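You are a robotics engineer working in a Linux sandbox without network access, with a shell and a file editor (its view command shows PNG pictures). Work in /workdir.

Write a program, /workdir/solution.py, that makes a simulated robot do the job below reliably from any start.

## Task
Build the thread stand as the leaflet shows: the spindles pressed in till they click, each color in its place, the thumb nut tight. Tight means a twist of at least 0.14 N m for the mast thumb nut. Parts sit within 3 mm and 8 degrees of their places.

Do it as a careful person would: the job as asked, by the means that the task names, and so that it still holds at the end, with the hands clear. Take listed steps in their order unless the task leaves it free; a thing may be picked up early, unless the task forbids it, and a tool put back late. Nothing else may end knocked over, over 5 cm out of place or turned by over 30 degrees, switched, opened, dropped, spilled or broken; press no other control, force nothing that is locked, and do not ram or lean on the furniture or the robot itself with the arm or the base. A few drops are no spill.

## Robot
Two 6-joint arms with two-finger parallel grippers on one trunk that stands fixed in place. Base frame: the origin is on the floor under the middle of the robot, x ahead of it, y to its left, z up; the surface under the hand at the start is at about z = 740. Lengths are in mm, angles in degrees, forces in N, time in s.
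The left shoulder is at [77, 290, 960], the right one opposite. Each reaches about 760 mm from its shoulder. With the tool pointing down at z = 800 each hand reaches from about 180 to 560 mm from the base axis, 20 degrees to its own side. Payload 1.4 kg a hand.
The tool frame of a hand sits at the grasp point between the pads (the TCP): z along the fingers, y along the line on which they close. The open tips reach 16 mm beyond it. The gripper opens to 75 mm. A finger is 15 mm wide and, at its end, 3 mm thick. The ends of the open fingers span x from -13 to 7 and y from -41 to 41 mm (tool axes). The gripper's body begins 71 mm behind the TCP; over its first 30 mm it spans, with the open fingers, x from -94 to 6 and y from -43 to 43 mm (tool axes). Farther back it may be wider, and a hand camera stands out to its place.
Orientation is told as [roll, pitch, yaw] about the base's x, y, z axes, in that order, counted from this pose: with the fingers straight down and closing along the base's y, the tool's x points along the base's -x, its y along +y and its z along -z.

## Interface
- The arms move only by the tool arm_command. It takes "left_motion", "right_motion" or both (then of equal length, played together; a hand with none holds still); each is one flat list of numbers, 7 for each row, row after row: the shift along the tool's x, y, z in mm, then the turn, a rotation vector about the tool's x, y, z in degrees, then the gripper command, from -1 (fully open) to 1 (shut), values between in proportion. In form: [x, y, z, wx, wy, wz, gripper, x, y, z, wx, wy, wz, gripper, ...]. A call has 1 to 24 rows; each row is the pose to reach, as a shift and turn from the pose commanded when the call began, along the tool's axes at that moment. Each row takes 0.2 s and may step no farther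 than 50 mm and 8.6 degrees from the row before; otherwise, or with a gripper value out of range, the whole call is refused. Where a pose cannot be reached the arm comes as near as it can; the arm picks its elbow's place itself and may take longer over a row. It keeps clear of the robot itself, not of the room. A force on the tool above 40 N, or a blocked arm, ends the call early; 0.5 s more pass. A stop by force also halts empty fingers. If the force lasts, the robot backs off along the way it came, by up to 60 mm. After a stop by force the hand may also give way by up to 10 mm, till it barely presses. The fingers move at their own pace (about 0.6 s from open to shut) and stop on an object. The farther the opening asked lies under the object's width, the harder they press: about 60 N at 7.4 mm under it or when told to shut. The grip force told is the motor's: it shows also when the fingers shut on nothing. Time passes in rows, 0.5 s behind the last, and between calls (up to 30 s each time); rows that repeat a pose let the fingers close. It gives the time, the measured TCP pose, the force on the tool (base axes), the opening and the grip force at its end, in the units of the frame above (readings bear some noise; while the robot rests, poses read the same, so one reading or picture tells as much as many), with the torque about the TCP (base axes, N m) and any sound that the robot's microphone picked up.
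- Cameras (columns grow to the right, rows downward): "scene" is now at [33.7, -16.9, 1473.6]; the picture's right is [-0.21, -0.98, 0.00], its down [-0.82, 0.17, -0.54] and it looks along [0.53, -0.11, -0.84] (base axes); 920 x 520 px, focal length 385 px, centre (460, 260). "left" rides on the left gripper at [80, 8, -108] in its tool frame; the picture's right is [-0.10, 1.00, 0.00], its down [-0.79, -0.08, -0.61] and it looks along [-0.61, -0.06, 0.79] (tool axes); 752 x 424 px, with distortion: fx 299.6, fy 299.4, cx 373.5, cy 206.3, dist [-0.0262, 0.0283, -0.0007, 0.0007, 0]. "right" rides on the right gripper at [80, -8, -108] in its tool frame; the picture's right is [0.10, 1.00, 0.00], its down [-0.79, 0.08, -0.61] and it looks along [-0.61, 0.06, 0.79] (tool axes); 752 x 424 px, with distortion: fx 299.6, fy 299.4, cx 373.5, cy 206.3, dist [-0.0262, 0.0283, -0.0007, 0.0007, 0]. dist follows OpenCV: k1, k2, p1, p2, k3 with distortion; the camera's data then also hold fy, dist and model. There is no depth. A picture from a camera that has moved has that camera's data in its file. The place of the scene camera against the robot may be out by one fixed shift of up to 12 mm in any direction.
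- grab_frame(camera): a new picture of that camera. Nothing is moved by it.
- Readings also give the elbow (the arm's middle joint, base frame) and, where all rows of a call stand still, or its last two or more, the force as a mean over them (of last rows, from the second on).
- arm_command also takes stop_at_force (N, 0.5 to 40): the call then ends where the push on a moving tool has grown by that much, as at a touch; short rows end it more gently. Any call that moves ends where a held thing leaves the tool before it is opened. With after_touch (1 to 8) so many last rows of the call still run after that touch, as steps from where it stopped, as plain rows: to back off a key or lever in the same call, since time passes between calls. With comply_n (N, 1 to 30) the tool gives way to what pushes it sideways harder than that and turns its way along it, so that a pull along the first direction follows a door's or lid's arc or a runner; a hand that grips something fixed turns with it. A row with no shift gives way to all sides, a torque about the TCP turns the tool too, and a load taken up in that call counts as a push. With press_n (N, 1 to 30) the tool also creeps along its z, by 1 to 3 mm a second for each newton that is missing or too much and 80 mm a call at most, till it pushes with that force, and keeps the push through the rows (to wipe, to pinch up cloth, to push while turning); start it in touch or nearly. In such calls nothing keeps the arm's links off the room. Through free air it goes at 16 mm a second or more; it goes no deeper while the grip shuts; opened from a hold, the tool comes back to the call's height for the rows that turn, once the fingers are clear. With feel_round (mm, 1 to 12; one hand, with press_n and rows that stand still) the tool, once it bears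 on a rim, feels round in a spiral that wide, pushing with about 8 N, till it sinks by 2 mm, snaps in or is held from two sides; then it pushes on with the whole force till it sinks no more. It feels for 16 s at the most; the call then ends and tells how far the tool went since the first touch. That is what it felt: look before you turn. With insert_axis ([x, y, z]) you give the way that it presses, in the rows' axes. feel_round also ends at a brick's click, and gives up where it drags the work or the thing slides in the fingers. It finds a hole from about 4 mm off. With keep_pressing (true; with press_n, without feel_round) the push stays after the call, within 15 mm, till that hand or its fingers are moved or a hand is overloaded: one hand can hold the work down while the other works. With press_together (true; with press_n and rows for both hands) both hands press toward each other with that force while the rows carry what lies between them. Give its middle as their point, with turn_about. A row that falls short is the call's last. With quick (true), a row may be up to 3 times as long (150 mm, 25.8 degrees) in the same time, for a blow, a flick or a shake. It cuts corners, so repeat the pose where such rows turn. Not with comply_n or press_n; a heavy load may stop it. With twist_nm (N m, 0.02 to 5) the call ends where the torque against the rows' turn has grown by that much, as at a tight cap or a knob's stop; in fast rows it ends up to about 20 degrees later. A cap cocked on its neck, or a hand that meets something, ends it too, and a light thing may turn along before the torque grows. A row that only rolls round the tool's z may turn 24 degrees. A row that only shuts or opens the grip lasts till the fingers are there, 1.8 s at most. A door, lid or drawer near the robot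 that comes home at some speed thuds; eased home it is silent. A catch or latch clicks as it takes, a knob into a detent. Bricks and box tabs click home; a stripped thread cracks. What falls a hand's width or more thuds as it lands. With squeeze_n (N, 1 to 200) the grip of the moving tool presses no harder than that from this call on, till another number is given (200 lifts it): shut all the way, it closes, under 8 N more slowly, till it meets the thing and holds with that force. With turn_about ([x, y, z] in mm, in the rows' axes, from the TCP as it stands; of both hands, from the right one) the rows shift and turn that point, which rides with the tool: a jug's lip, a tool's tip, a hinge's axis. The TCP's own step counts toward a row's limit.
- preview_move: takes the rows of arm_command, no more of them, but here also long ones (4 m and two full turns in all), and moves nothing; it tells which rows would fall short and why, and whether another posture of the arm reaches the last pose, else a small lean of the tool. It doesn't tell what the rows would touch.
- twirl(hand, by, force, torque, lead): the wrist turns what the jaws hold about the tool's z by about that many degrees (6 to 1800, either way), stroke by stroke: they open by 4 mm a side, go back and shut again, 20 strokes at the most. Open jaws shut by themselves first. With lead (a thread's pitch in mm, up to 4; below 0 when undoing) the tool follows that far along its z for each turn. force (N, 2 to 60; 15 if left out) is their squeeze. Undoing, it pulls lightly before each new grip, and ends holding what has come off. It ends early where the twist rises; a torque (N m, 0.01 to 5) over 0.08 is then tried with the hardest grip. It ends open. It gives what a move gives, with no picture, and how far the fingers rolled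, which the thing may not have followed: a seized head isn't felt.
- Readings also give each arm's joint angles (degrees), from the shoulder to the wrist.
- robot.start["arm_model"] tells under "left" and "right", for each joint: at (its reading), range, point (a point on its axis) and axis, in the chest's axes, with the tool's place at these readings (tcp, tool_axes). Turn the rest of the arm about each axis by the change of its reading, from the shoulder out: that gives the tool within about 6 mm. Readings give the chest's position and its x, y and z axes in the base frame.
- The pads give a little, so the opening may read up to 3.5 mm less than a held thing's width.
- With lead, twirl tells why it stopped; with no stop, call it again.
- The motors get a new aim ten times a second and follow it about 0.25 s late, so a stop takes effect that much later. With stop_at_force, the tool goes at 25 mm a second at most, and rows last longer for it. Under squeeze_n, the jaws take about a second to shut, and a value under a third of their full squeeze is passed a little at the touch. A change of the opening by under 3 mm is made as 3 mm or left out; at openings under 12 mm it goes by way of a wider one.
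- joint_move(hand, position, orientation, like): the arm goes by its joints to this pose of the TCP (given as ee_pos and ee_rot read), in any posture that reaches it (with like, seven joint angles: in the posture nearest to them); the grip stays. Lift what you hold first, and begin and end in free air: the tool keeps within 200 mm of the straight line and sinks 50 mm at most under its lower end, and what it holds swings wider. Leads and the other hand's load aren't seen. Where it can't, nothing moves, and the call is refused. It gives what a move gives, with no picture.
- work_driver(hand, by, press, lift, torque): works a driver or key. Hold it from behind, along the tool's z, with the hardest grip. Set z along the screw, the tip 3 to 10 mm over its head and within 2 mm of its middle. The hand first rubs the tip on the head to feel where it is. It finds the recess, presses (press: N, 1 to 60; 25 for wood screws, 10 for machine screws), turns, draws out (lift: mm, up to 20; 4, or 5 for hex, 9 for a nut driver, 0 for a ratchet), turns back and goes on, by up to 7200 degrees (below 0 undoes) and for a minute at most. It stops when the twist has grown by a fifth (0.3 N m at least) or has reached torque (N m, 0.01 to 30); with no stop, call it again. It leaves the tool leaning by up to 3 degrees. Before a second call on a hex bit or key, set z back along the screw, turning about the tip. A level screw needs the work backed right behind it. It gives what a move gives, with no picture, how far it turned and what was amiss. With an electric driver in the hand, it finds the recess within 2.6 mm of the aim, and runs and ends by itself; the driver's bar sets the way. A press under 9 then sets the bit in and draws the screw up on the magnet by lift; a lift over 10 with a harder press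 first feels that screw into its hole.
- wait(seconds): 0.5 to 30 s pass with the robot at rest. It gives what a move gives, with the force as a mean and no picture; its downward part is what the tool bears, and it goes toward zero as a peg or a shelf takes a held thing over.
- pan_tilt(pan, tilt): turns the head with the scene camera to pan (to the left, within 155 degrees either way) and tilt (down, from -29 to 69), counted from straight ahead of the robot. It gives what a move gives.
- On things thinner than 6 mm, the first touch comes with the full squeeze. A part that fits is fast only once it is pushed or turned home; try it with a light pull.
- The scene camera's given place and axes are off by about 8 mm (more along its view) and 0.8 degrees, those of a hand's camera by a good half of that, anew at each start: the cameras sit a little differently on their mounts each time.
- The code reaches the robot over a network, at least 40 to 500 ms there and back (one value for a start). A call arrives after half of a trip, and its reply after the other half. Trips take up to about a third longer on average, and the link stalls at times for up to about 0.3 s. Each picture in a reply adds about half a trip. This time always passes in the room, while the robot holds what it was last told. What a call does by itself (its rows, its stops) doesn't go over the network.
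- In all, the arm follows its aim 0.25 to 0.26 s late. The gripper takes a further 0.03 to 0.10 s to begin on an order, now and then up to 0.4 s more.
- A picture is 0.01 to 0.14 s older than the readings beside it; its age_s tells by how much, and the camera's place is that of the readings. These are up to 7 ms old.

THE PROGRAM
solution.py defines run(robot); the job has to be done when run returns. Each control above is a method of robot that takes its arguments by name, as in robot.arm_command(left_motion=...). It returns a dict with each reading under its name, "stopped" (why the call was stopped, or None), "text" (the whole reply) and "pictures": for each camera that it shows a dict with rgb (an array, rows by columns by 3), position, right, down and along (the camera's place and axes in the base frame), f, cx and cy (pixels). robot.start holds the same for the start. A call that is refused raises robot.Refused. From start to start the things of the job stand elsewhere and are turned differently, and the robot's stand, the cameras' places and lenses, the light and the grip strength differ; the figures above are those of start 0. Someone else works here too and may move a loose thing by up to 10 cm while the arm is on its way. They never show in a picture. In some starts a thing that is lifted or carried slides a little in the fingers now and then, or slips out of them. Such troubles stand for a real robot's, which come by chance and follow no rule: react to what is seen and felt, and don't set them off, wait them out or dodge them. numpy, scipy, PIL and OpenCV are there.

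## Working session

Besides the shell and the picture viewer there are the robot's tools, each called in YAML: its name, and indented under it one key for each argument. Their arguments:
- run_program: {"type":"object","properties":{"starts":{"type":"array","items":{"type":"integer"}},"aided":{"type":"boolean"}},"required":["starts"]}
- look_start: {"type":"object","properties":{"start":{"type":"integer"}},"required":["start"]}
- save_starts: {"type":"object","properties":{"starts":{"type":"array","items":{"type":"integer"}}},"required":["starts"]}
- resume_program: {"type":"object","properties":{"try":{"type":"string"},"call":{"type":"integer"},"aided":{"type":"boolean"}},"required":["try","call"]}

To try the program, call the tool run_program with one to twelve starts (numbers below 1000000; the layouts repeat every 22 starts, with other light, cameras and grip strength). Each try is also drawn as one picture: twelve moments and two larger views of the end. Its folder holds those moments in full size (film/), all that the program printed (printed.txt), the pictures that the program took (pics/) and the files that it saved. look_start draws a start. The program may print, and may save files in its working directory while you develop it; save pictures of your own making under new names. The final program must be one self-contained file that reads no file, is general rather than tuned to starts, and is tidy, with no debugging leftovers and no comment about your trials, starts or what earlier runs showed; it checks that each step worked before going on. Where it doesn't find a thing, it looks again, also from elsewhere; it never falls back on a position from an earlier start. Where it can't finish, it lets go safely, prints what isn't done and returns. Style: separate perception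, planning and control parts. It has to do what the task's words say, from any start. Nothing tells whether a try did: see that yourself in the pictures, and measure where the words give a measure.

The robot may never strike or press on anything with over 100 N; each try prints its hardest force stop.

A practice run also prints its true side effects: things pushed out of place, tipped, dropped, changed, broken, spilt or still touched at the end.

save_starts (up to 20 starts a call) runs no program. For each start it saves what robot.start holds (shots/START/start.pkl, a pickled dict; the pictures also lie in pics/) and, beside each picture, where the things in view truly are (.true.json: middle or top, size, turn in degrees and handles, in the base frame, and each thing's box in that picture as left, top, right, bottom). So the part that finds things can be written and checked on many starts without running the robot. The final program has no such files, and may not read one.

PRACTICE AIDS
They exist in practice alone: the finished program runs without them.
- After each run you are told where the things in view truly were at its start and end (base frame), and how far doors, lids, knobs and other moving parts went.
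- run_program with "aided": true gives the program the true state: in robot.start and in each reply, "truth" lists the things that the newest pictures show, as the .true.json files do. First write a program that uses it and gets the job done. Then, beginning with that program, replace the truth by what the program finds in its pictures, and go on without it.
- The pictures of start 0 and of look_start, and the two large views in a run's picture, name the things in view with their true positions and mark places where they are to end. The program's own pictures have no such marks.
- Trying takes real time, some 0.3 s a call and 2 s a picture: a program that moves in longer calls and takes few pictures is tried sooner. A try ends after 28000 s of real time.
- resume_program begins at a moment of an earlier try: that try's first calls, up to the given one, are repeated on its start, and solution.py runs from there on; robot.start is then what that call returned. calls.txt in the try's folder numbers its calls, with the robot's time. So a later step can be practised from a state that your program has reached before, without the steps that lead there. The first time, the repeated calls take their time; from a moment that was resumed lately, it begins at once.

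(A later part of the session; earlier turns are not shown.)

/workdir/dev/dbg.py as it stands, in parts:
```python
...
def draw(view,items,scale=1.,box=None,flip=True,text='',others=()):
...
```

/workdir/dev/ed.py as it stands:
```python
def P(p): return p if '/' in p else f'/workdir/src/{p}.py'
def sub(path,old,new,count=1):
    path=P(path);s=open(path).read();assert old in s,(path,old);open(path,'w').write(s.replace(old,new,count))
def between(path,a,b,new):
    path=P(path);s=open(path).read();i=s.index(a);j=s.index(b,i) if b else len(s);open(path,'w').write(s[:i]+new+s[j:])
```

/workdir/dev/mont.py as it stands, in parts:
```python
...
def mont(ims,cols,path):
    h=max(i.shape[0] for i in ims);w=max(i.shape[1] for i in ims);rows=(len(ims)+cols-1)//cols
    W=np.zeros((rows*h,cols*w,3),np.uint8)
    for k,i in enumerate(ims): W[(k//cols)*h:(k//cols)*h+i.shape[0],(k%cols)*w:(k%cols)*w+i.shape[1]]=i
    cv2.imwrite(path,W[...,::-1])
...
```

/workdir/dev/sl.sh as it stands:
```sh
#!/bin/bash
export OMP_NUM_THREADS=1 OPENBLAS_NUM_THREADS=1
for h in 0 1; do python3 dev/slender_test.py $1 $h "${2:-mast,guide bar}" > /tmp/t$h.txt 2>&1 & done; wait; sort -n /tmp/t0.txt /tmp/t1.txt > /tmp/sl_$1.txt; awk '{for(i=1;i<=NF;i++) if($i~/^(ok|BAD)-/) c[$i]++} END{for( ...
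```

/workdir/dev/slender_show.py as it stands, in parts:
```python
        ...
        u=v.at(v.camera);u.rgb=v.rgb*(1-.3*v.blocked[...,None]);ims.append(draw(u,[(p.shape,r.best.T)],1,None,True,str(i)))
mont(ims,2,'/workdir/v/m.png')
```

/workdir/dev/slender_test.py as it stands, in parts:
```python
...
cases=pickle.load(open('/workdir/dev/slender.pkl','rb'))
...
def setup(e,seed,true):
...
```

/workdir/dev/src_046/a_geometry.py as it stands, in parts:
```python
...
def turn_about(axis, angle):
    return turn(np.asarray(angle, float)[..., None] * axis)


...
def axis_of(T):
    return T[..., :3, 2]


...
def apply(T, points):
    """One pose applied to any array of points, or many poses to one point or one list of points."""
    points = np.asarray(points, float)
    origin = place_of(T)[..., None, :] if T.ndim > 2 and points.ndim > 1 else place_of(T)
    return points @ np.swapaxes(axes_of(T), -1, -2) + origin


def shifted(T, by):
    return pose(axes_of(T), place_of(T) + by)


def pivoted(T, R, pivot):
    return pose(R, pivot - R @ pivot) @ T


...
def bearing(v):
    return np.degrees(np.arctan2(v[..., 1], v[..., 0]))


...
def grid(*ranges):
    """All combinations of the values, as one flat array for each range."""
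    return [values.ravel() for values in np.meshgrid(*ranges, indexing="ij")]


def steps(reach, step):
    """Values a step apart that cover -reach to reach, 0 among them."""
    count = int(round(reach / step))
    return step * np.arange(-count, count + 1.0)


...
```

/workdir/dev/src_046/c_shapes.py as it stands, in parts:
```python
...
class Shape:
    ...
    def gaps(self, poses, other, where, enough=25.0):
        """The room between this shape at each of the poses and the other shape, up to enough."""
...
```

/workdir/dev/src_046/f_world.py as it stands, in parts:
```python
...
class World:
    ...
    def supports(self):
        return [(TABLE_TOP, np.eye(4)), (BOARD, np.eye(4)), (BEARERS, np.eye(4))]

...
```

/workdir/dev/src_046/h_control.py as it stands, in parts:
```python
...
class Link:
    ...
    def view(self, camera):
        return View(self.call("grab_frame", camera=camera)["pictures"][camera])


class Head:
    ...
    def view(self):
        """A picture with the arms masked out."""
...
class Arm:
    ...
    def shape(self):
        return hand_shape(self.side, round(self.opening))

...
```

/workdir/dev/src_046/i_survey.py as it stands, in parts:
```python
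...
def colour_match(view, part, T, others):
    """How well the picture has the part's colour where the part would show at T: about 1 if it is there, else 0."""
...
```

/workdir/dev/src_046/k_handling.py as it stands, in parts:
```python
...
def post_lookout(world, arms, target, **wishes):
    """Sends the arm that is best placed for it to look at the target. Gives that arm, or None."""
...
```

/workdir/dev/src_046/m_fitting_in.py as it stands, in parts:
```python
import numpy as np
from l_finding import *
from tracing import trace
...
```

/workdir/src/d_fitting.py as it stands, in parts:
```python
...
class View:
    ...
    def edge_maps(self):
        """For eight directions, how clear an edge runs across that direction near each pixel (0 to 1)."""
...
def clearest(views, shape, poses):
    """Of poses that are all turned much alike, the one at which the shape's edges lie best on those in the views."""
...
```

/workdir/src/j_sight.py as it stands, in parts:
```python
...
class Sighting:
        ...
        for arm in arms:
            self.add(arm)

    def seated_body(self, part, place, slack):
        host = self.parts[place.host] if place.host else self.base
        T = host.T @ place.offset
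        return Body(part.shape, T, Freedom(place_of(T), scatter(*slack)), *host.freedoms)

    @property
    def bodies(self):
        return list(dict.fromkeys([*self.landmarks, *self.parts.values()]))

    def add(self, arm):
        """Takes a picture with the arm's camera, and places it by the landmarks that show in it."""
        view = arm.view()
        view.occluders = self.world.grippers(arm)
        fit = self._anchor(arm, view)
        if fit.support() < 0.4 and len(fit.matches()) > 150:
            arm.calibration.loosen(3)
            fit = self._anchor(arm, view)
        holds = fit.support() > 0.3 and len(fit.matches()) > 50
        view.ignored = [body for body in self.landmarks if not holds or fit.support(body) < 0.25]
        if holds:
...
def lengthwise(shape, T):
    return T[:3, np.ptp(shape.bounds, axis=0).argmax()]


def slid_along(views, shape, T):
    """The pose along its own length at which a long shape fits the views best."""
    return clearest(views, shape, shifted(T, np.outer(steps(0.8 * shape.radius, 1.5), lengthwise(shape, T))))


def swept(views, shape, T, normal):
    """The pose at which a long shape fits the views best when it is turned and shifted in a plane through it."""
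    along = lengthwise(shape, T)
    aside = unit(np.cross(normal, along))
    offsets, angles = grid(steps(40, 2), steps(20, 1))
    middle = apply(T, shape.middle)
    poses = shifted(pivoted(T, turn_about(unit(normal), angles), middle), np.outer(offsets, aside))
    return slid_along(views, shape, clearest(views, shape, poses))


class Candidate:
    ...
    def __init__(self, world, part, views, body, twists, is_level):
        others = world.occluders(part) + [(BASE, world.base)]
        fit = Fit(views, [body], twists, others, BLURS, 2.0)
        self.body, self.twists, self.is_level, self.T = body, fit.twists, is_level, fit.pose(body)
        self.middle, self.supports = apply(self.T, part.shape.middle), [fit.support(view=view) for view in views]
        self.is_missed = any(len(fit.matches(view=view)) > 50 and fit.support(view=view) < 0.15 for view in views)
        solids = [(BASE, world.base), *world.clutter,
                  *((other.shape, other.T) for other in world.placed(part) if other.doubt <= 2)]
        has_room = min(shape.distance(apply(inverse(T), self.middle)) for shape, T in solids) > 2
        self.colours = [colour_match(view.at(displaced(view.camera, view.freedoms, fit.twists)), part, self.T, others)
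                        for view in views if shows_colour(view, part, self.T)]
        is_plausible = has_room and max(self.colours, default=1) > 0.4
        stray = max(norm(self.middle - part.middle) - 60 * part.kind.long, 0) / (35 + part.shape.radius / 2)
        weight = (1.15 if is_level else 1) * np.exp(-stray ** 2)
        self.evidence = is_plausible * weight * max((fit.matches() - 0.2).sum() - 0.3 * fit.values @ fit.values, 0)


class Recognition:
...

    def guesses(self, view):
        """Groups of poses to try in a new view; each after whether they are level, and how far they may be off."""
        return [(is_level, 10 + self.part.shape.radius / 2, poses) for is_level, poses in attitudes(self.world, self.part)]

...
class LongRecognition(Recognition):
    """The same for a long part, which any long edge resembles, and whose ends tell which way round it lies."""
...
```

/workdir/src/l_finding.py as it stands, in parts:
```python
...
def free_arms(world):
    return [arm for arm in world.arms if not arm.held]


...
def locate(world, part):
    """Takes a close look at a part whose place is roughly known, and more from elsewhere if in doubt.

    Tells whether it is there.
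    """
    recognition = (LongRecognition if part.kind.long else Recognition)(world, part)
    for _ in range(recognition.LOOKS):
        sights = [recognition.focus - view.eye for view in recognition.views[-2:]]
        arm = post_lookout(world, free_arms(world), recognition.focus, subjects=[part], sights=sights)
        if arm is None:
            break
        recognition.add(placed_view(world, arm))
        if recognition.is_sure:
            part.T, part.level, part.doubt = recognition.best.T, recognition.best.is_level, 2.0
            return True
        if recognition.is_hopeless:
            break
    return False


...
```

```bash
cd /workdir && cat src/k_handling.py src/g_planning.py
```

```text
from contextlib import suppress
import numpy as np
from a_geometry import *
from c_things import *
from f_world import *
from g_planning import *
from h_control import *
from j_sight import *
from tracing import trace

# ======================================================================== control: handling the parts

HOVER = 7.0


def parking_reading(arm):
    return tool_pose((220, 430 * arm.side, 1010), 25 * arm.side)


def travel(world, arm, T):
    posture = arm.postures_for(T)
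    route = arm.chain.slack(posture) > -1 and plan_route(arm, world, posture)
    if not route:
        raise Mishap(f"the {arm.name} arm has no free way")
    arm.follow(route)


def park(world, arm):
    if norm(place_of(arm.reading) - place_of(parking_reading(arm))) > 20:
        travel(world, arm, arm.calibration.true_pose(parking_reading(arm)))


def other_arm(world, arm):
    return next(other for other in world.arms if other is not arm)


def post_lookout(world, arms, target, **wishes):
    """Sends the arm that is best placed for it to look at the target. Gives that arm, or None."""
    plans = [plan for arm in arms for plan in plan_lookout(arm, world, target, **wishes)]
    for cost, arm, tool in sorted(plans, key=lambda plan: plan[0])[:30:3]:
        route = plan_route(arm, world, arm.postures_for(tool))
        trace("lookout", arm, cost, tool, route)
        if route:
            arm.follow(route)
            return arm
    return None


def rock_flat(arm, grip):
    """Rocks the fingers on a bar that they hold by its corners, pressing it down, till it lies flat on the pads."""
    for angle in (4, 7, 10):
        if arm.opening > grip.width + 1:
            turns = np.outer(angle * np.sin(np.linspace(0, 2 * np.pi, 13)), arm.aim[:3, 1])
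            arm.must_play(np.r_[arm.loaded(nudged(arm.aim, np.c_[0 * turns, turns]), -4 * Z), [arm.aim]])
            trace("note", "rocked", angle, arm.opening)


def take(world, part, transfer, rise=LIFT):
    """Grips the part as planned and lifts it."""
    arm, grip, planned = transfer.arm, transfer.grip, part.middle
    park(world, other_arm(world, arm))
    arm.release_opening = opening_for(part.kind, grip)
    arm.open_to(arm.release_opening)
    travel(world, arm, backed(part.T @ transfer.tool_on_part, BACK_OFF))
    for distance in (18, 3):
        if not see_lying(world, arm, part) or norm(part.middle - planned) > 14:
            part.doubt = 12.0
            arm.glide(backed(arm.tool, 30))
            raise Mishap(f"the {part.name} isn't where it was")
        arm.glide(backed(part.T @ transfer.tool_on_part, distance), pace=5.0)
    tool = part.T @ transfer.tool_on_part
    arm.settle(tool, across=1.0, along=1.2)
    arm.close(part.kind.squeeze)
    trace("closed", arm, part, tool)
    if grip.twist:
        rock_flat(arm, grip)
    if not grip.fits(arm.opening):
        part.doubt = 8.0
        part.shunned.append(grip)
        arm.open_to(arm.release_opening)
        arm.glide(backed(tool, BACK_OFF))
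        raise Mishap(f"the fingers missed the {part.name}")
    off = difference(inverse(arm.tool) @ tool, np.eye(4)) * (1, 0, 1, 0, 1, 0)
    arm.hold(part, nudged(np.eye(4), off) @ inverse(grip.holding))
    arm.shift(rise * Z, pace=5.0)
    if transfer.final:
        see_held(world, arm)
        check_grip(arm)


def shove(world, part, plan):
    """Moves the part along its support with the shut fingertips."""
    arm, way, planned = plan.arm, plan.way, part.middle
    trace("drag", part, arm, plan.tool, way)
    park(world, other_arm(world, arm))
    arm.open_to(PINCH_OPENING)
    travel(world, arm, shifted(plan.tool, LIFT * Z))
    if not see_lying(world, arm, part) or norm(part.middle - planned) > 8:
        part.doubt = 12.0
        raise Mishap(f"the {part.name} isn't where it was")
    tool = shifted(plan.tool, part.middle - planned)
    arm.close(10)
    arm.glide(shifted(tool, 5 * Z), pace=5.0)
    arm.settle(shifted(tool, 4 * Z), across=1.0, along=2.0)
    start = shifted(arm.aim, (place_of(tool - arm.tool)[2] - plan.load / 2) * Z)
    shifts = np.outer(np.r_[0, 0, 0, eased(norm(way) / 4), 1], way @ axes_of(arm.calibration.robot_base))
    forces = -plan.load * np.outer(np.minimum(np.arange(len(shifts)) / 2, 1), Z)
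    arm.must_play(arm.loaded(shifted(start, shifts), forces))
    trace("slid", arm, shifted(tool, way))
    arm.glide(shifted(arm.tool, LIFT * Z), pace=5.0)
    arm.open_to(PINCH_OPENING)
    part.suspect(shifted(part.T, way))


def check_grip(arm):
    if arm.has_slid:
        raise Mishap(f"the {arm.held.name} has slid in the fingers")


def let_go(arm):
    """Opens the fingers round what they hold, and backs off."""
    arm.relax()
    arm.held = None
    arm.open_to(arm.release_opening)
    arm.glide(backed(arm.tool, BACK_OFF), pace=6.0)


def height_over(goal, T):
    return (place_of(T) - place_of(goal)) @ axis_of(goal)


def raised(goal, height):
    return shifted(goal, height * axis_of(goal))


def carry_over(world, arm, goal, rise):
    """Brings the held part to rise mm over the goal, turned as suits the arm."""
    goal = plan_placing(arm, world, goal, rise)
    if goal is None:
        raise Mishap(f"the {arm.held.name} lies badly in the hand")
    travel(world, arm, raised(goal, rise) @ inverse(arm.in_hand))


def set_down(world, arm, goal):
    """Puts the held part down on a level support."""
    part = arm.held
    goal = plan_placing(arm, world, goal, LIFT)
    if goal is None:
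        raise Mishap(f"the {part.name} lies badly in the hand")
    travel(world, arm, shifted(goal, LIFT * Z) @ inverse(arm.in_hand))
    with suppress(Mishap):
        see_held(world, arm)
    goal = part.kind.like(goal, part.T)
    arm.glide(shifted(goal, HOVER * Z) @ inverse(arm.in_hand), pace=5.0)
    arm.settle(shifted(goal, 5 * Z), across=2.0)
    arm.shift(-9 * Z, pace=2.0)
    let_go(arm)
    part.doubt = 8.0
    trace("set_down", part)


def put_aside(world, arm, is_urgent=True):
    """Puts the held part down at a free spot. Unless that is urgent, it is kept if it can't be laid at rest."""
    goal = plan_parting(arm, world, is_urgent)
    if goal is not None:
        set_down(world, arm, goal)
    elif is_urgent:
        raise Mishap(f"the {arm.held.name} can't be put down")


def withdraw(world, arm):
    """Takes the hand, and what it holds, clear of whatever it is near."""
    solids = [(BASE, world.base), (BOARD, np.eye(4)), (TABLE_TOP, np.eye(4)), *world.occluders(arm.held)]

    def room(shape, T):
        return min(shape.gaps(T[None], *solid)[0] for solid in solids)

    if arm.held:
        rise = next((rise for rise in range(0, 90, 5) if room(arm.held.shape, shifted(arm.held.T, rise * Z)) > 5), 0)
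        if rise:
            arm.glide(shifted(arm.tool, rise * Z), pace=4.0)
    elif room(arm.shape, arm.tool) < 10:
        arm.open_to(max(arm.opening, arm.release_opening))
        arm.glide(backed(arm.tool, BACK_OFF), pace=6.0)
import copy
from itertools import product
import numpy as np
from scipy.sparse.csgraph import dijkstra
from a_geometry import *
from c_things import *
from f_world import *

# ======================================================================== planning

BACK_OFF = 50.0
LIFT = 30.0
REGRIP_COST = 7.0
PINCH_OPENING = 24.0


def backed(tools, distance):
    """The tools drawn back and upward from what lies between their fingers."""
    closing = tools[..., :3, 1]
    upward = unit(Z - closing[..., 2:] * closing)
    return shifted(tools, distance * unit(upward - axis_of(tools)))


def cheapest(plans):
    """Of pairs of a cost and a plan, the plan that costs least; None if none can be done."""
    cost, plan = min(plans, key=lambda pair: pair[0], default=(np.inf, None))
    return plan if np.isfinite(cost) else None


def opening_for(kind, grip):
    return float(min(2 * round(grip.span / 2 + kind.play), FULL_OPENING))


def forearm_gaps(arm, postures, obstacles):
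    joints = apply(arm.calibration.robot_base, arm.chain.forward(postures)[1])
    points = np.concatenate([np.linspace(joints[:, 2], joints[:, 3], 8), joints[None, :, 4]])
    return np.array([shape.distance(apply(inverse(T), points)).min(0) - FOREARM_RADIUS for shape, T, _ in obstacles])


def posture_costs(arm, world, tools, without, least_slack):
    q = arm.postures_for(tools)
    slack = arm.chain.slack(q)
    cost = (np.maximum(14 - slack, 0) / 7) ** 2
    cost += ((q[:, 4] - 90) / 45) ** 2 + (q[:, 5] / 100) ** 2 + (q[:, 0] / 50) ** 4
    cost += sum(8 * np.exp(-(norm(q - snag) / 30) ** 2) for snag in arm.snags)
    cost[slack < least_slack] = np.inf
    free = np.isfinite(cost)
    if free.any():
        cost[free] += np.where(forearm_gaps(arm, q[free], world.obstacles(arm, *without)).min(0) > 5, 0, np.inf)
    return cost


def crowding_costs(shape, poses, world, without, room=0.0):
    """What it costs for the shape to be at each of the poses; it may come close to the supports."""
    cost = np.zeros(len(poses))
    for other, where, doubt in [(*support, None) for support in world.supports()] + world.obstacles(*without):
        free = np.isfinite(cost)
        gaps = shape.gaps(poses[free], other, where, room + (1.0 if doubt is None else 10 + doubt)) - room
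        if doubt is None:
            cost[free] += np.where(gaps > 0.2, 0, np.inf)
        else:
            cost[free] += np.where(gaps > 1 + doubt / 4, (np.maximum(10 + doubt - gaps, 0) / 7) ** 2, np.inf)
    return cost


def holding_costs(arm, world, part, T, tools, openings, rise, least_slack):
    """What it costs for the arm to be at each tool pose by the part at T, to raise it, and to back off from it."""
    without = [part, *world.arms]
    stations = [tools, backed(tools, BACK_OFF), shifted(tools, rise * Z), backed(tools, 20),
                shifted(tools, rise / 2 * Z)]
    cost = np.zeros(len(tools))
    for station in stations[:3]:
        free = np.isfinite(cost)
        if free.any():
            cost[free] = np.maximum(cost[free], posture_costs(arm, world, station[free], without, least_slack))
    for opening in np.unique(openings):
        hand = hand_shape(arm.side, opening)
        chosen = np.flatnonzero(np.isfinite(cost) & (openings == opening))
        crowding = np.zeros(len(chosen))
        for i, station in enumerate(stations):
            free = np.isfinite(crowding)
            poses = station[chosen[free]]
            here = crowding_costs(hand, poses, world, without)
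            if i in (0, 1, 3) and part is not arm.held:
                here[hand.gaps(poses, part.shape, T, 1.0) < 0.2] = np.inf
            crowding[free] = np.maximum(crowding[free], here)
        cost[chosen] += crowding
        free = chosen[np.isfinite(crowding)]
        for support in world.supports()[1:]:  # a finger that passes close by an edge may land on it
            cost[free] += 2 * (4 - hand.gaps(shifted(tools[free], 4 * Z), *support, 4.0))
    return cost


class Access:
    """For each of a part's grips, the tool's pose and what it costs an arm to take the part at T, or leave it there."""

    def __init__(self, arm, world, part, T, taking, wanted=True, rise=LIFT, least_slack=1.5):
        kind = part.kind
        tools = T @ kind.turns @ np.array([grip.closing if taking else grip.holding for grip in kind.grips])[:, None]
        openings = np.broadcast_to([[opening_for(kind, grip)] for grip in kind.grips], tools.shape[:2])
        outward = unit((place_of(T) - arm.shoulder) * (1, 1, 0))
        tried = (axis_of(tools)[..., 2] < 0.2) & (tools[..., :3, 0] @ unit(outward + Z) < 0.3) & np.c_[wanted]
        costs = np.full(tried.shape, np.inf)
        costs[tried] = holding_costs(arm, world, part, T, tools[tried], openings[tried], rise, least_slack)
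        if taking and not kind.stands:
            turned = np.isfinite(costs) & np.c_[[grip.cant != 0 for grip in kind.grips]]
            gripped = (tools @ inverse(np.array([grip.holding for grip in kind.grips]))[:, None])[turned]
            costs[turned] += crowding_costs(part.shape, shifted(gripped, 5 * Z), world, [part, *world.arms])
        self.arm, self.T, self.costs = arm, T, costs.min(1)
        self.usable = np.isfinite(self.costs)
        self.tools = tools[np.arange(len(tools)), costs.argmin(1)]


class Transfer:
    """Picking a part up and putting it down, with one arm and one grip."""

    def __init__(self, part, pick, place, final):
        costs = pick.costs + place.costs + [grip.cost + 3 * part.shunned.count(grip) for grip in part.kind.grips]
        best = costs.argmin()
        self.arm, self.grip, self.cost, self.final = pick.arm, part.kind.grips[best], costs[best], final
        self.tool_on_part, self.goal = inverse(pick.T) @ pick.tools[best], place.T


def free_spots(world, part, arm):
    """Places on a level support, handy for the arm, that have room for the part and the hand."""
    xs, ys = grid(range(300, 521, 20), range(-400, 401, 20))
    points = apply(arm.calibration.robot_base, np.c_[xs, ys, 0 * xs])
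    points[:, 2] = [support_level(point) for point in points]
    room = np.abs(BOARD_PLAN.distance(points)) + 25
    for shape, T, doubt in [(BEARERS, np.eye(4), 0), (RACK, np.eye(4), 0), *world.obstacles(part, *world.arms)]:
        room = np.minimum(room, shape.distance(apply(inverse(T), points + 12 * Z)) - doubt)
    reach = norm((points - arm.shoulder)[:, :2])
    costs = (np.maximum(part.shape.radius + 70 - room, 0) / 15) ** 2 + ((reach - 400) / 50) ** 2
    costs += norm(points - part.middle) / 200
    spots = []
    for point in points[np.argsort(costs)]:
        if len(spots) < 3 and all(norm(point - spot) > 110 for spot in spots):
            spots.append(point)
    return spots


def plan_staging(world, part, places=(), limit=np.inf):
    """The best transfer to a free spot, given the accesses to the goal; None unless all in all it costs under limit."""
    kind, best = part.kind, None
    handy = np.array([grip.cost < 1 for grip in kind.grips])
    picks = [Access(arm, world, part, part.T, True) for arm in world.arms]
    for tilt, last_tilt in kind.rests.items():
        azimuths = [0] if tilt == 0 and kind.round else range(0, 360, 30)
        for pick in (pick for pick in picks if pick.usable.any()):
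            for spot in free_spots(world, part, pick.arm)[:3 if len(azimuths) == 1 else 2]:
                for azimuth in azimuths:
                    rest, lying = kind.resting(spot, tilt, azimuth), kind.resting(spot, last_tilt, azimuth)
                    first = Transfer(part, pick, Access(pick.arm, world, part, rest, False, pick.usable), False)
                    if first.cost + REGRIP_COST >= limit or norm(difference(kind.like(lying, part.T), part.T)) < 15:
                        continue
                    again = [Access(arm, world, part, lying, True, kind.sound | handy) for arm in world.arms]
                    onward = [Transfer(part, *pair, True).cost for pair in zip(again, places)]
                    onward += [3 * REGRIP_COST + access.costs[handy].min() for access in again] + [9 * REGRIP_COST]
< truncated lines 343-381 >
...t in spots
             for azimuth in azimuths[:1 if part.kind.round and not tilt else None]]
    goals += [part.kind.lying(spot + height * Z, turn_about(Z, azimuth) @ axes_of(part.T))
              for height in (0, 10, 25) for spot in spots for azimuth in azimuths if is_urgent]
    return next((goal for goal in goals if plan_placing(arm, world, goal, LIFT) is not None), None)


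def reach_to(world, points):
    """How far out from the nearer shoulder the points are."""
    return np.min([norm((points - arm.shoulder)[..., :2]) for arm in world.arms], 0)


def is_far_out(world, part):
    """Whether a round part stands so far out that no hand gets a good grip on it."""
    if not (part.kind.round and part.level) or reach_to(world, part.middle) < 640:
        return False
    costs = [grip.cost for grip in part.kind.grips]
    return min((Access(arm, world, part, part.T, True).costs + costs).min() for arm in world.arms) > 4.5


class Shove:
    """Moving a part without a grip: the arm's shut fingertips go from tip along the way, bearing down with load N."""

    def __init__(self, arm, world, part, tip, way, load, tilts):
        without = [part, *world.arms]
        azimuths, tilts, leans = grid(bearing(part.middle - arm.shoulder) + steps(30, 10), tilts, steps(45, 15))
        axes = turn_about(Z, azimuths) @ turn_about(X, leans) @ turn_about(-Y, tilts) @ DOWN
        tools = pose(axes, tip) @ at(*-FINGERTIP)
        is_clear = gripper_shape(0).gaps(tools, part.shape, part.T, 2.0) > (-3 if load else 1)
        costs, crowding = np.where(is_clear, (leans / 25) ** 2, np.inf), np.zeros(len(tools))
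        for share, rise in ((0, 0), (1, 0), (0.5, 0), (0, LIFT), (1, LIFT), (0.25, 0), (0.75, 0)):
            free = np.isfinite(costs + crowding)
            if free.any():
                hand = hand_shape(arm.side, PINCH_OPENING if rise else 0)
                station = shifted(tools[free], share * way + rise * Z)
                costs[free] += 0.7 * posture_costs(arm, world, station, without, 1.5)
                crowding[free] = np.maximum(crowding[free], crowding_costs(hand, station, world, without))
        costs += 1.5 * crowding + np.minimum(crowding, 2) ** 2
        self.arm, self.tool, self.way, self.load, self.cost = arm, tools[costs.argmin()], way, load, 0.6 * costs.min()


def plan_drag(world, part):
    """A shove by the top of a part that lies far out, which draws it nearer; or None."""
    top = (*part.middle[:2], apply(part.T, part.shape.samples)[:, 2].max())
    plans = []
    for arm in world.arms:
        angles, lengths = grid(bearing(arm.shoulder - part.middle) + steps(70, 10), range(15, 61, 5))
        ways = lengths[:, None] * heading(angles)
        gains = reach_to(world, part.middle) - norm((part.middle + ways - arm.shoulder)[:, :2])
        for share in (0.5, 1.1):
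            gains -= crowding_costs(part.shape, shifted(part.T, share * ways + Z), world, [part, *world.arms])
        gains[[support_level(part.middle + 1.3 * way) != support_level(part.middle) for way in ways]] = -np.inf
        if gains.max() > 6:
            drag = Shove(arm, world, part, top, ways[gains.argmax()], 2.0, range(45, 80, 2))
            plans.append((drag.cost - gains.max() / 4, drag))
    return cheapest(plans)


def handiness(world, part, points):
    """For each place where the part's middle might be, the room round it, less some for being far from the arms."""
    things = [(RACK, np.eye(4), 0), *world.obstacles(part, *world.arms)]
    room = 0
    for height, enough in ((0, 40), (60, 90)):
        gaps = [shape.distance(apply(inverse(T), points + height * Z)) for shape, T, _ in things]
        room += np.min(gaps, 0).clip(0, enough)
    return room - ((reach_to(world, points) - 400) / 25) ** 2


def plan_push(world, part):
    """A shove against the side of a part that is hemmed in, which brings it more into the open; or None."""
    angles, lengths = grid(bearing(axis_of(part.T)) + np.arange(0, 360, 20), (25, 50, 85, 130))
    ways, body = lengths[:, None] * heading(angles), apply(part.T, part.shape.samples) - part.middle
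    gains = handiness(world, part, part.middle + ways) - handiness(world, part, part.middle[None])
    for shape, T, *_ in world.supports() + world.obstacles(part, *world.arms):
        for share in np.linspace(0.125, 1, 8):
            gains[part.shape.gaps(shifted(part.T, share * ways + 3 * Z), shape, T, 1.0) < -1.5] = -np.inf
    plans = []
    for gain, way in sorted(zip(gains, ways), key=lambda pair: -pair[0]):
        if gain > 3 and sum(np.isfinite(cost) for cost, _ in plans) < 4:
            extent = -(body[np.abs(np.cross(body, unit(way))[:, 2]) < 9] @ unit(way)).min()
            for arm, run_up, height in product(world.arms, (7, 16), (-3, 1)):
                tip = part.middle - (extent + run_up) * unit(way) + height * Z
                push = Shove(arm, world, part, tip, way + run_up * unit(way), 0.0, range(0, 66, 8))
                plans.append((push.cost - gain / 8 + height / 2, push))
    return cheapest(plans)


def plan_strokes(world, nut):
    """An arm, and the grip and the turns about the nut's axis with which it can best turn the nut clockwise."""
    plans, without = [], [nut, *world.arms]
    for arm in world.arms:
        angles = bearing(place_of(nut.T) - arm.shoulder) + steps(90, 3)[::-1]
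        for tilt in (45, 50, 55, 60, 65, 70):
            grip = Grip(over_tips(4.5, 7, tilt), 28, 7, tilt)
            tools = pose(turn_about(Z, angles), place_of(nut.T)) @ grip.holding
            costs = posture_costs(arm, world, tools, without, 7.0)
            costs += crowding_costs(hand_shape(arm.side, opening_for(NUT, grip)), tools, world, without)
            free = np.flatnonzero(np.isfinite(costs))
            arc = max(np.split(free, np.flatnonzero(np.diff(free) > 1) + 1), key=len)
            while len(arc) > 38:
                arc = arc[1:] if costs[arc[0]] > costs[arc[-1]] else arc[:-1]
            if len(arc) > 8:
                plans.append((tilt / 5 - len(arc), (arm, grip, angles[arc[0]], angles[arc[-1]])))
    return cheapest(plans)


def plan_pinch(world, bar, goal):
    """An arm and a tool pose at which its fingers shut on an outer wire of the bar, with the bar at goal; or None."""
    grips = [Grip((-48, y, 4), 2.5, 8, tilt, lean, cost=tilt_cost(tilt, 55) + (lean / 20) ** 2)
             for y in (-75, 75) for tilt in range(30, 71, 10) for lean in (-15, 0, 15)]
    tools = goal @ np.array([grip.holding for grip in grips])
    openings = np.full(len(tools), PINCH_OPENING)
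    plans = []
    for arm in world.arms:
        costs = holding_costs(arm, world, bar, goal, tools, openings, 0.0, 3.0)
        plans += [(cost + grip.cost, (arm, tool)) for grip, tool, cost in zip(grips, tools, costs)]
    return cheapest(plans)


def plan_lookout(arm, world, target, subjects=(), sights=(), elevation=55.0, distance=200.0):
    """Tool poses from which the camera sees the target well, from other sides than sights; each after its cost."""
    azimuths, tilts, dips, distances = grid(bearing(target - arm.shoulder) + steps(75, 15), range(0, 76, 15), (12, 24),
                                            (180, 225, 290, 360))
    tools = tool_pose(np.zeros(3), azimuths, tilts)
    cameras = tools @ arm.mount
    lines = (axes_of(cameras) @ turn_about(X, dips))[..., 2]
    eyes = target - distances[:, None] * lines
    tools = shifted(tools, eyes - place_of(cameras))
    costs = posture_costs(arm, world, tools, (), 4.0) + np.abs(distances - distance) / 50
    costs += ((90 - angle_between(lines, -Z) - elevation) / 25) ** 2
    for sight in sights:
        costs += (np.maximum(np.abs(angle_between(lines, sight) - 90) - 35, 0) / 12) ** 2
    for probe in target + 8 * np.r_[np.eye(3), -np.eye(3)[:2]]:
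        hidden = [shape.hides(apply(inverse(T), probe), apply(inverse(T), eyes))
                  for shape, T in world.occluders(*subjects) + world.grippers(arm)]
        costs += 1.5 * np.any(hidden, 0)
    free = np.isfinite(costs)
    costs[free] += crowding_costs(arm.shape, tools[free], world, [arm], room=12.0)
    return [(costs[i], arm, tools[i]) for i in np.flatnonzero(np.isfinite(costs))]


def fall_hazards(world, part, poses):
    """How bad it would be for the part to fall from each of the poses: from high up, askew, onto things or far out."""
    middles = apply(poses, part.shape.middle)
    below = middles * (1, 1, 0) + 8 * Z
    things = [(RACK, np.eye(4), 0), *world.obstacles(part, *world.arms)]
    room = np.min([shape.distance(apply(inverse(T), below)) for shape, T, _ in things], 0)
    upset = np.exp(-room.clip(0) / 25) + (0 in part.kind.rests) * np.minimum(angle_between(axis_of(poses), Z) / 25, 1)
    return 1 + (middles[..., 2] / 70) ** 2 * (1 + upset) + (np.maximum(reach_to(world, middles) - 520, 0) / 50) ** 2


class Airspace:
    """The postures through which an arm, with what it holds, may pass on its way to the goal posture.

    They keep room mm from things and headroom more over the supports. From its ends a way gains that room by the slope.
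    """

    def __init__(self, arm, world, goal, room, headroom, slope):
        self.arm, self.world, self.room, self.slope = arm, world, room, slope
        self.ends, self.random = np.array([arm.posture, goal]), np.random.default_rng(room)
        self.bodies = [(arm.shape, np.eye(4))] + ([(arm.held.shape, arm.in_hand)] if arm.held else [])
        self.obstacles = [(*support, headroom) for support in world.supports()[:2]] + world.obstacles(arm, arm.held)
        self.snags = [snag for snag in arm.snags if norm(snag - self.ends).min() > 15]
        self.end_gaps, self.end_tools = self._gaps(self.ends), arm.tools_at(self.ends)

    def _gaps(self, postures):
        tools = self.arm.tools_at(postures)
        return np.r_[[shape.gaps(tools @ offset, other, where, self.room + doubt) - doubt
                      for shape, offset in self.bodies for other, where, doubt in self.obstacles],
                     forearm_gaps(self.arm, postures, self.obstacles)]

    def holds(self, postures):
        apart = np.maximum(norm(place_of(self.arm.tools_at(postures))[:, None] - place_of(self.end_tools)) - 15, 0)
        needed = np.minimum((self.end_gaps[:, None] - 1.5 + self.slope * apart).min(-1), self.room - 0.1)
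        return np.all([*(self._gaps(postures) >= needed), *(norm(postures - snag) > 12 for snag in self.snags)], 0)

    def is_open(self, a, b):
        return self.holds(np.linspace(a, b, int(np.abs(b - a).max() / 2) + 3)).all()

    def _corners(self):
        """Postures at which a way may turn."""
        arm, (start, goal) = self.arm, self.end_tools
        tools = [shifted(T, up * Z + back * way) for T in (start, goal)
                 for way in (unit((arm.shoulder - place_of(T)) * (1, 1, 0)), -axis_of(T))
                 for up, back in ((50, 0), (90, 30), (150, 80), (25, 60), (90, 140), (220, 140))]
        if arm.held:
            asides = self.random.normal((-30, 0, 70, 0, 0, 0), (70, 70, 50, 12, 12, 15), (80, 6))
            tools += list(nudged(nudged(start, np.linspace(0, difference(goal, start), 80)), asides))
        detours = self.random.normal((0, -15, 0, 0, 0, 0), (12, 18, 18, 20, 15, 25), (40, 6))
        corners = np.unique(np.r_[arm.postures_for(np.array(tools)), np.linspace(*self.ends, 40) + detours], axis=0)
        corners = corners[arm.chain.slack(corners) > 1]
        return corners[self.holds(corners)]

    def _lengths(self, a, b):
        return self._hazards(a, b) if self.arm.held else norm((a - b) * (1, 1, 0.8, 0.5, 0.5, 0.3)) + 8

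    def short_route(self):
        if self.is_open(*self.ends):
            return list(self.ends)
        nodes = np.r_[self.ends, self._corners()]
        lengths, legs = np.zeros((len(nodes),) * 2), np.triu_indices(len(nodes), 1)
        lengths[legs] = self._lengths(nodes[legs[0]], nodes[legs[1]])
        checked = set()
        for _ in range(400 if self.arm.held else 120):
            distances, before = dijkstra(lengths, directed=False, indices=1, return_predecessors=True)
            if not np.isfinite(distances[0]):
                break
            route = [0]
            while route[-1] != 1:
                route.append(before[route[-1]])
            unchecked = (leg for leg in zip(route, route[1:]) if leg not in checked)
            blocked = next((leg for leg in unchecked if not self.is_open(*nodes[list(leg)])), None)
            if blocked is None:
                return list(nodes[route])
            checked.update(zip(route, route[1:route.index(blocked[1])]))
            lengths[blocked] = lengths[blocked[::-1]] = 0
        return None

    def _hazards(self, a, b):
        """The hazard of a fall, summed along each of the legs from a to b."""
        arm = self.arm
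        tools = arm.calibration.robot_base @ arm.chain.forward(np.linspace(a, b, 9))[0]
        poses = nudged(tools, arm.calibration.error(arm.posture)) @ arm.in_hand
        lengths = norm(difference(poses[2::2], poses[:-2:2]) * (1, 1, 1, 2, 2, 2)) + 5
        return (fall_hazards(self.world, arm.held, poses[1::2]) * lengths).sum(0)

    def _safer_corner(self, before, corner, after, reach):
        sizes = reach * self.random.uniform(size=(120, 1)) * (1, 1, 1, 0.2, 0.2, 0.25)
        corners = self.arm.postures_for(nudged(self.arm.tools_at(corner), self.random.normal(0, sizes)))
        corners = np.r_[[corner], corners[self.arm.chain.slack(corners) > 2]]
        hazards = self._hazards(before, corners) + self._hazards(corners, after)
        corners = corners[np.argsort(hazards)[:(hazards < hazards[0]).sum() + 1]]
        safer = corners[self.holds(corners)][:24:3]
        return next((each for each in safer if self.is_open(before, each) and self.is_open(each, after)), corner)

    def lowered(self, route):
        """The route with its corners moved so that the held part has less far to fall."""
        while len(route) < 5:
            worst = self._hazards(route[:-1], route[1:]).argmax()
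            route.insert(worst + 1, (route[worst] + route[worst + 1]) / 2)
        for reach, i in product((100, 70, 50, 30), range(1, len(route) - 1)):
            route[i] = self._safer_corner(*route[i - 1:i + 2], reach)
        for i in range(len(route) - 2, 0, -1):
            before, corner, after = route[i - 1:i + 2]
            is_idle = self._hazards(before, after) < self._hazards(before, corner) + self._hazards(corner, after)
            if is_idle and self.is_open(before, after):
                del route[i]
        return route


def plan_route(arm, world, goal):
    """Postures that lead the arm to the goal posture clear of everything, with what it holds kept low; or None."""
    for margins in ((20, 50, 0.2), (14, 15, 0.12), (7, 5, 0.05)):
        airspace = Airspace(arm, world, goal, *margins)
        route = airspace.short_route()
        if route:
            return airspace.lowered(route) if arm.held and len(route) > 2 else route
    return None
```

```bash
cd /workdir && export OMP_NUM_THREADS=1 OPENBLAS_NUM_THREADS=1 && python3 - <<'E'
import sys;sys.path[:0]=['dev']
from ed import *
sub('j_sight','''        self.colours = [colour_match(''','''        if part.kind.long:
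            has_room &= abs(min(part.shape.gaps(self.T[None], *solid)[0] for solid in solids[:1] + world.supports())) < 5
        self.colours = [colour_match(''')
E
dev/sl.sh t; grep -v ok-SURE /tmp/sl_t.txt | grep ", ";  dev/sl.sh f; grep -v hopeless /tmp/sl_f.txt | grep ", "
```

```text
ok-SURE 38
BAD-hopeless 4
BAD-open 10
ok-open 13
61 040_start8 mast [31, 32] ok-open [0.59 0.66] L lead 0.09 ev 152 [ 1.  1. -0.] 4s
79 046_start10 mast [42, 43] ok-open [0.45 0.62] L lead 0.26 ev 164 [0. 1. 0.] 3s
86 046_start103 mast [39, 40] ok-open [0.37 0.65] L lead 0.24 ev 172 [ 1. -0. -1.] 4s
87 046_start103 mast [44, 45] BAD-hopeless [0.33] n lead 0.20 ev 20 [-37.   8.   7.] 1s
94 046_start108 mast [44, 45] BAD-open [0.7  0.62] L lead 0.05 ev 165 [ 0. 20.  0.] 4s
95 046_start108 mast [49, 50] BAD-hopeless [0.44] L lead 0.00 ev 0 [12.  7. -5.] 1s
172 046_start8 mast [195, 196] BAD-hopeless [0.29] L lead 0.56 ev 17 [ 16. -21.  -0.] 1s
ok-SURE 2
BAD-hopeless 83
BAD-open 11
ok-open 1
64 040_start8 mast [36, 37, 38] ok-SURE [0.47 0.61] L lead 0.38 ev 175 [ 0.  0. -1.] 4s
118 046_start8 mast [71, 72, 73] BAD-open [0.61 0.   0.3 ] L lead 0.04 ev 93 [-16. -71.  -5.] 7s
135 046_start8 mast [107, 108] BAD-open [0.66 0.  ] L lead 0.16 ev 78 [-13. -55.  -5.] 4s
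137 046_start8 mast [111, 112] BAD-open [0.43 0.29] n lead 0.28 ev 57 [ 4. 16.  0.] 3s
146 046_start8 mast [133, 134] ok-SURE [0.71 0.75] n lead 0.16 ev 206 [ 1. -0.  0.] 4s
153 046_start8 mast [145, 146] BAD-open [0.59 0.  ] L lead 0.04 ev 73 [-13. -51.  -5.] 4s
155 046_start8 mast [149, 150] ok-open [0.49 0.36] n lead 0.29 ev 58 [ 1. -1. -0.] 3s
167 046_start8 mast [177, 178] BAD-open [0.46 0.37] n lead 0.13 ev 95 [359. 531.   7.] 3s
185 046_start8 mast [225, 226] BAD-open [0.4  0.21] L lead 0.04 ev 53 [406. 545.  -0.] 3s
```

```bash
cd /workdir && export OMP_NUM_THREADS=1 OPENBLAS_NUM_THREADS=1 && python3 - <<'E'
import sys;sys.path[:0]=['/workdir/src','/workdir/dev']
from slender_test import *
for i in (87,95,172):
    e=cases[i];w,p,vs=setup(e,i,True);r=LongRecognition(w,p);r.add(vs[0])
    print(i,'lead at',(p.middle-e['true']).round(),round(float(bearing(axis_of(p.T)))))
    for c in r.candidates: print('  ',(c.middle-e['true']).round(),c.is_level,round(float(bearing(axis_of(c.T)))),np.round(c.supports,2),round(c.evidence),np.round(c.colours,2))
E
```

```text
87 lead at [ 6. -0. -0.] -171
   [-37.   8.   7.] False 6 [0.33] 20 [1.25]
   [-29.   9.  -0.] True 6 [0.28] 16 [1.25]
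   [83. 21. -0.] True -174 [0.22] 5 [1.25]
   [83. 21. -0.] True -174 [0.22] 5 [1.25]
   [29.  7. 38.] False -171 [0.26] 0 [1.25]
   [99. 17.  1.] False -177 [0.13] 0 [1.25]
   [-53.   6.   3.] False -174 [0.36] 0 [1.25]
   [-28.  -2.  41.] False -172 [0.43] 0 [1.25]
   [-70.  -8.  13.] False 10 [0.16] 0 [1.25]
   [-36.   3.  23.] False 7 [0.31] 0 [1.25]
   [44. 12. 25.] False 9 [0.36] 0 [1.25]
95 lead at [ 4.  0. -5.] 43
   [12.  7. -5.] True 30 [0.44] 0 [1.24]
   [12.  7. -5.] True 30 [0.44] 0 [1.24]
   [29. 25. 54.] False 32 [0.42] 0 [1.23]
   [-33. -16.   7.] False 31 [0.37] 0 [1.25]
   [14.  9.  9.] False 28 [0.46] 0 [1.24]
   [22. 15. 26.] False 25 [0.44] 0 [1.24]
   [-5. -3. -5.] True -150 [0.49] 0 [1.24]
   [23. 19. 33.] False -150 [0.3] 0 [1.24]
   [24. 15.  9.] False -152 [0.36] 0 [1.23]
   [-31. -15.   5.] False -149 [0.52] 0 [1.25]
   [13. 14. 44.] False -149 [0.44] 0 [1.23]
172 lead at [-5. 28. -0.] -83
   [ 16. -21.  -0.] True -94 [0.29] 17 [1.25]
   [ 16. -21.  -0.] True -94 [0.29] 17 [1.25]
   [17. -5. -0.] True 86 [0.23] 7 [1.25]
   [ -6. -30.  67.] False -96 [0.32] 0 [1.25]
   [ 11. -37.  31.] False -95 [0.42] 0 [1.25]
   [ 14. -44.   2.] False -92 [0.43] 0 [1.25]
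   [ 14. -49.   6.] False -90 [0.37] 0 [1.25]
   [ 13. -51.   8.] False 89 [0.29] 0 [1.25]
   [ 14. -32.   7.] False 88 [0.33] 0 [1.25]
   [ 13. -14.  24.] False 85 [0.4] 0 [1.25]
   [-2.  6. 47.] False 84 [0.31] 0 [1.25]
```

```bash
cd /workdir && export OMP_NUM_THREADS=1 OPENBLAS_NUM_THREADS=1 && python3 - <<'E'
import sys;sys.path[:0]=['/workdir/src','/workdir/dev']
from slender_test import *
ims=[]
for i in (87,172):
    e=cases[i];w,p,vs=setup(e,i,True);r=LongRecognition(w,p);r.add(vs[0]);v=r.views[0];T=p.T;along=axis_of(T);aside=np.cross(Z,along)
    for a,b in ((2,1),(1,.5)):
        o,an=grid(steps(40,a),steps(20,b));t0=time.time()
        B=clearest([v],p.shape,shifted(pivoted(T,turn_about(Z,an),p.middle),np.outer(o,aside)));C=slid_along([v],p.shape,B)
        print(i,apply(B,p.shape.middle)-e['true'],bearing(axis_of(B)),apply(C,p.shape.middle)-e['true'],time.time()-t0)
    u=v.at(v.camera);ims.append(draw(u,[(p.shape,B),(p.shape,T)],1,None,True,str(i)));u.rgb=np.max(v.edge_maps(),0)[...,None].repeat(3,2)*255;ims.append(draw(u,[],1,None,True,str(i)))
mont(ims,2,'/workdir/v/m.png')
E
```

```text
87 [ 4.4   9.75 -0.4 ] -173.71623290847097 [68.51 16.81 -0.4 ] 0.07295775413513184
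87 [ 5.85  0.87 -0.4 ] -173.71623290847097 [-41.86  -4.38  -0.4 ] 0.403728723526001
172 [18.92 30.83 -0.2 ] -94.53467765956991 [ 14.53 -24.5   -0.2 ] 0.059621334075927734
172 [18.92 30.83 -0.2 ] -94.53467765956991 [ 14.53 -24.5   -0.2 ] 0.34450578689575195
```

View /workdir/v/m.png

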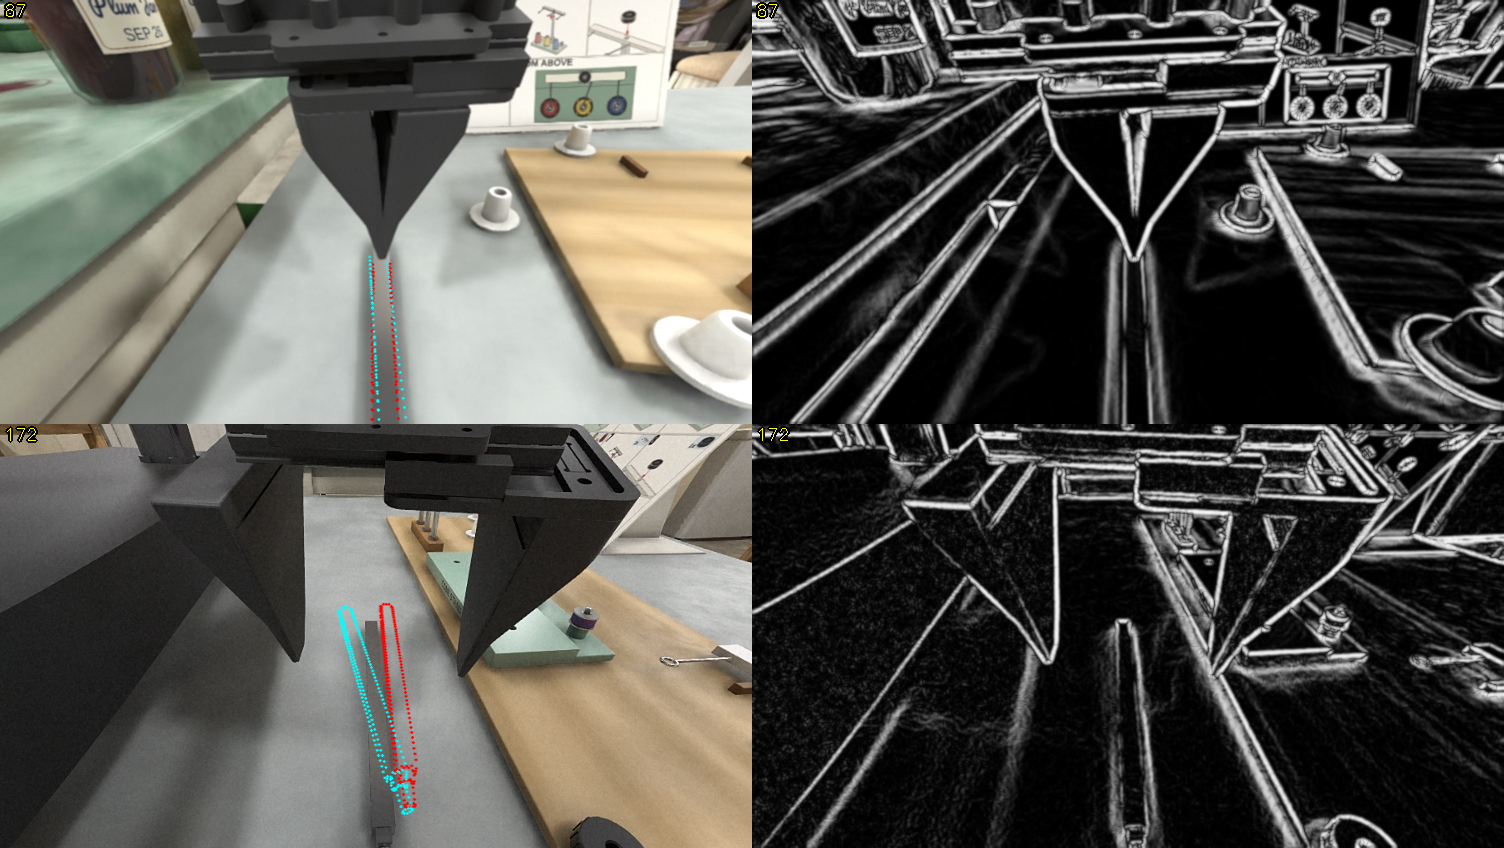

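```bash
cd /workdir && export OMP_NUM_THREADS=1 OPENBLAS_NUM_THREADS=1 && python3 - <<'E'
import sys;sys.path[:0]=['dev']
from ed import *
sub('j_sight','''        if part.kind.long:
            has_room &= abs(min(part.shape.gaps(self.T[None], *solid)[0] for solid in solids[:1] + world.supports())) < 5
''','''        if part.kind.long and len(views) > 1:  # it has to rest on something
            has_room &= abs(min(part.shape.gaps(self.T[None], *each)[0] for each in solids[:1] + world.supports())) < 5
''')
sub('j_sight','grid(steps(40, 2), steps(20, 1))','grid(steps(40, 1.2), steps(20, 0.7))')
sub('j_sight','''    def guesses(self, view):
        """Groups''','''    @property
    def sights(self):
        """The directions that the next line of sight should cross."""
        return [self.focus - view.eye for view in self.views]

    def guesses(self, view):
        """Groups''')
sub('j_sight','''    def guesses(self, view):
        shape = self.part.shape''','''    @property
    def sights(self):
        return super().sights[-1:] or [lengthwise(self.part.shape, self.part.T)]

    def guesses(self, view):
        shape = self.part.shape''')
sub('l_finding','''        sights = [recognition.focus - view.eye for view in recognition.views[-2:]]
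        arm = post_lookout(world, free_arms(world), recognition.focus, subjects=[part], sights=sights)
''','''        arm = post_lookout(world, free_arms(world), recognition.focus, subjects=[part], sights=recognition.sights)
''')
E
dev/sl.sh t; grep -v ok-SURE /tmp/sl_t.txt | grep ", \|hopel";  dev/sl.sh f; grep -v hopeless /tmp/sl_f.txt | grep ", "
```

```text
ok-SURE 40
BAD-hopeless 1
BAD-open 10
BAD-SURE 1
ok-open 13
61 040_start8 mast [31, 32] ok-open [0.59 0.66] L lead 0.09 ev 153 [ 1.  1. -0.] 6s
79 046_start10 mast [42, 43] ok-open [0.45 0.62] L lead 0.24 ev 164 [0. 1. 0.] 6s
86 046_start103 mast [39, 40] BAD-hopeless [0.36] n lead 0.13 ev 20 [31. -7. 20.] 2s
94 046_start108 mast [44, 45] BAD-open [0.7  0.61] L lead 0.04 ev 165 [ 0. 20.  0.] 6s
169 046_start8 mast [182, 183, 184] BAD-SURE [0.45 0.59 0.62] n lead 0.75 ev 185 [ 4. 19.  2.] 11s
ok-SURE 1
BAD-hopeless 78
BAD-open 17
ok-open 1
64 040_start8 mast [36, 37, 38] ok-SURE [0.47 0.61] L lead 0.38 ev 175 [ 0.  0. -1.] 6s
118 046_start8 mast [71, 72, 73] BAD-open [0.61 0.   0.29] L lead 0.01 ev 91 [-14. -62.  -5.] 12s
128 046_start8 mast [96, 97] BAD-open [0.48 0.4 ] n lead 0.40 ev 85 [357. 408.   1.] 6s
129 046_start8 mast [98, 99, 100] BAD-open [0.36 0.18 0.38] L lead 0.12 ev 95 [353. 487.  -6.] 10s
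135 046_start8 mast [107, 108] BAD-open [0.57 0.  ] n lead 0.31 ev 58 [ -3. -11.   2.] 6s
137 046_start8 mast [111, 112] BAD-open [0.42 0.31] n lead 0.27 ev 58 [ 4. 18.  2.] 6s
146 046_start8 mast [133, 134] ok-open [0.67 0.63] n lead 0.08 ev 174 [-0.  0. -0.] 6s
147 046_start8 mast [136, 137] BAD-open [0.42 0.28] n lead 0.69 ev 69 [358. 508.   8.] 6s
148 046_start8 mast [138, 139] BAD-open [0.38 0.33] L lead 0.69 ev 67 [359. 479.  -6.] 6s
153 046_start8 mast [145, 146] BAD-open [0.62 0.  ] L lead 0.11 ev 76 [-15. -61.  -5.] 6s
155 046_start8 mast [149, 150] BAD-open [0.46 0.18] n lead 0.62 ev 60 [ 4. 21.  7.] 6s
167 046_start8 mast [177, 178] BAD-open [0.42 0.4 ] n lead 0.45 ev 90 [360. 544.   6.] 6s
185 046_start8 mast [225, 226] BAD-open [0.39 0.22] L lead 0.20 ev 52 [406. 546.  -1.] 6s
```

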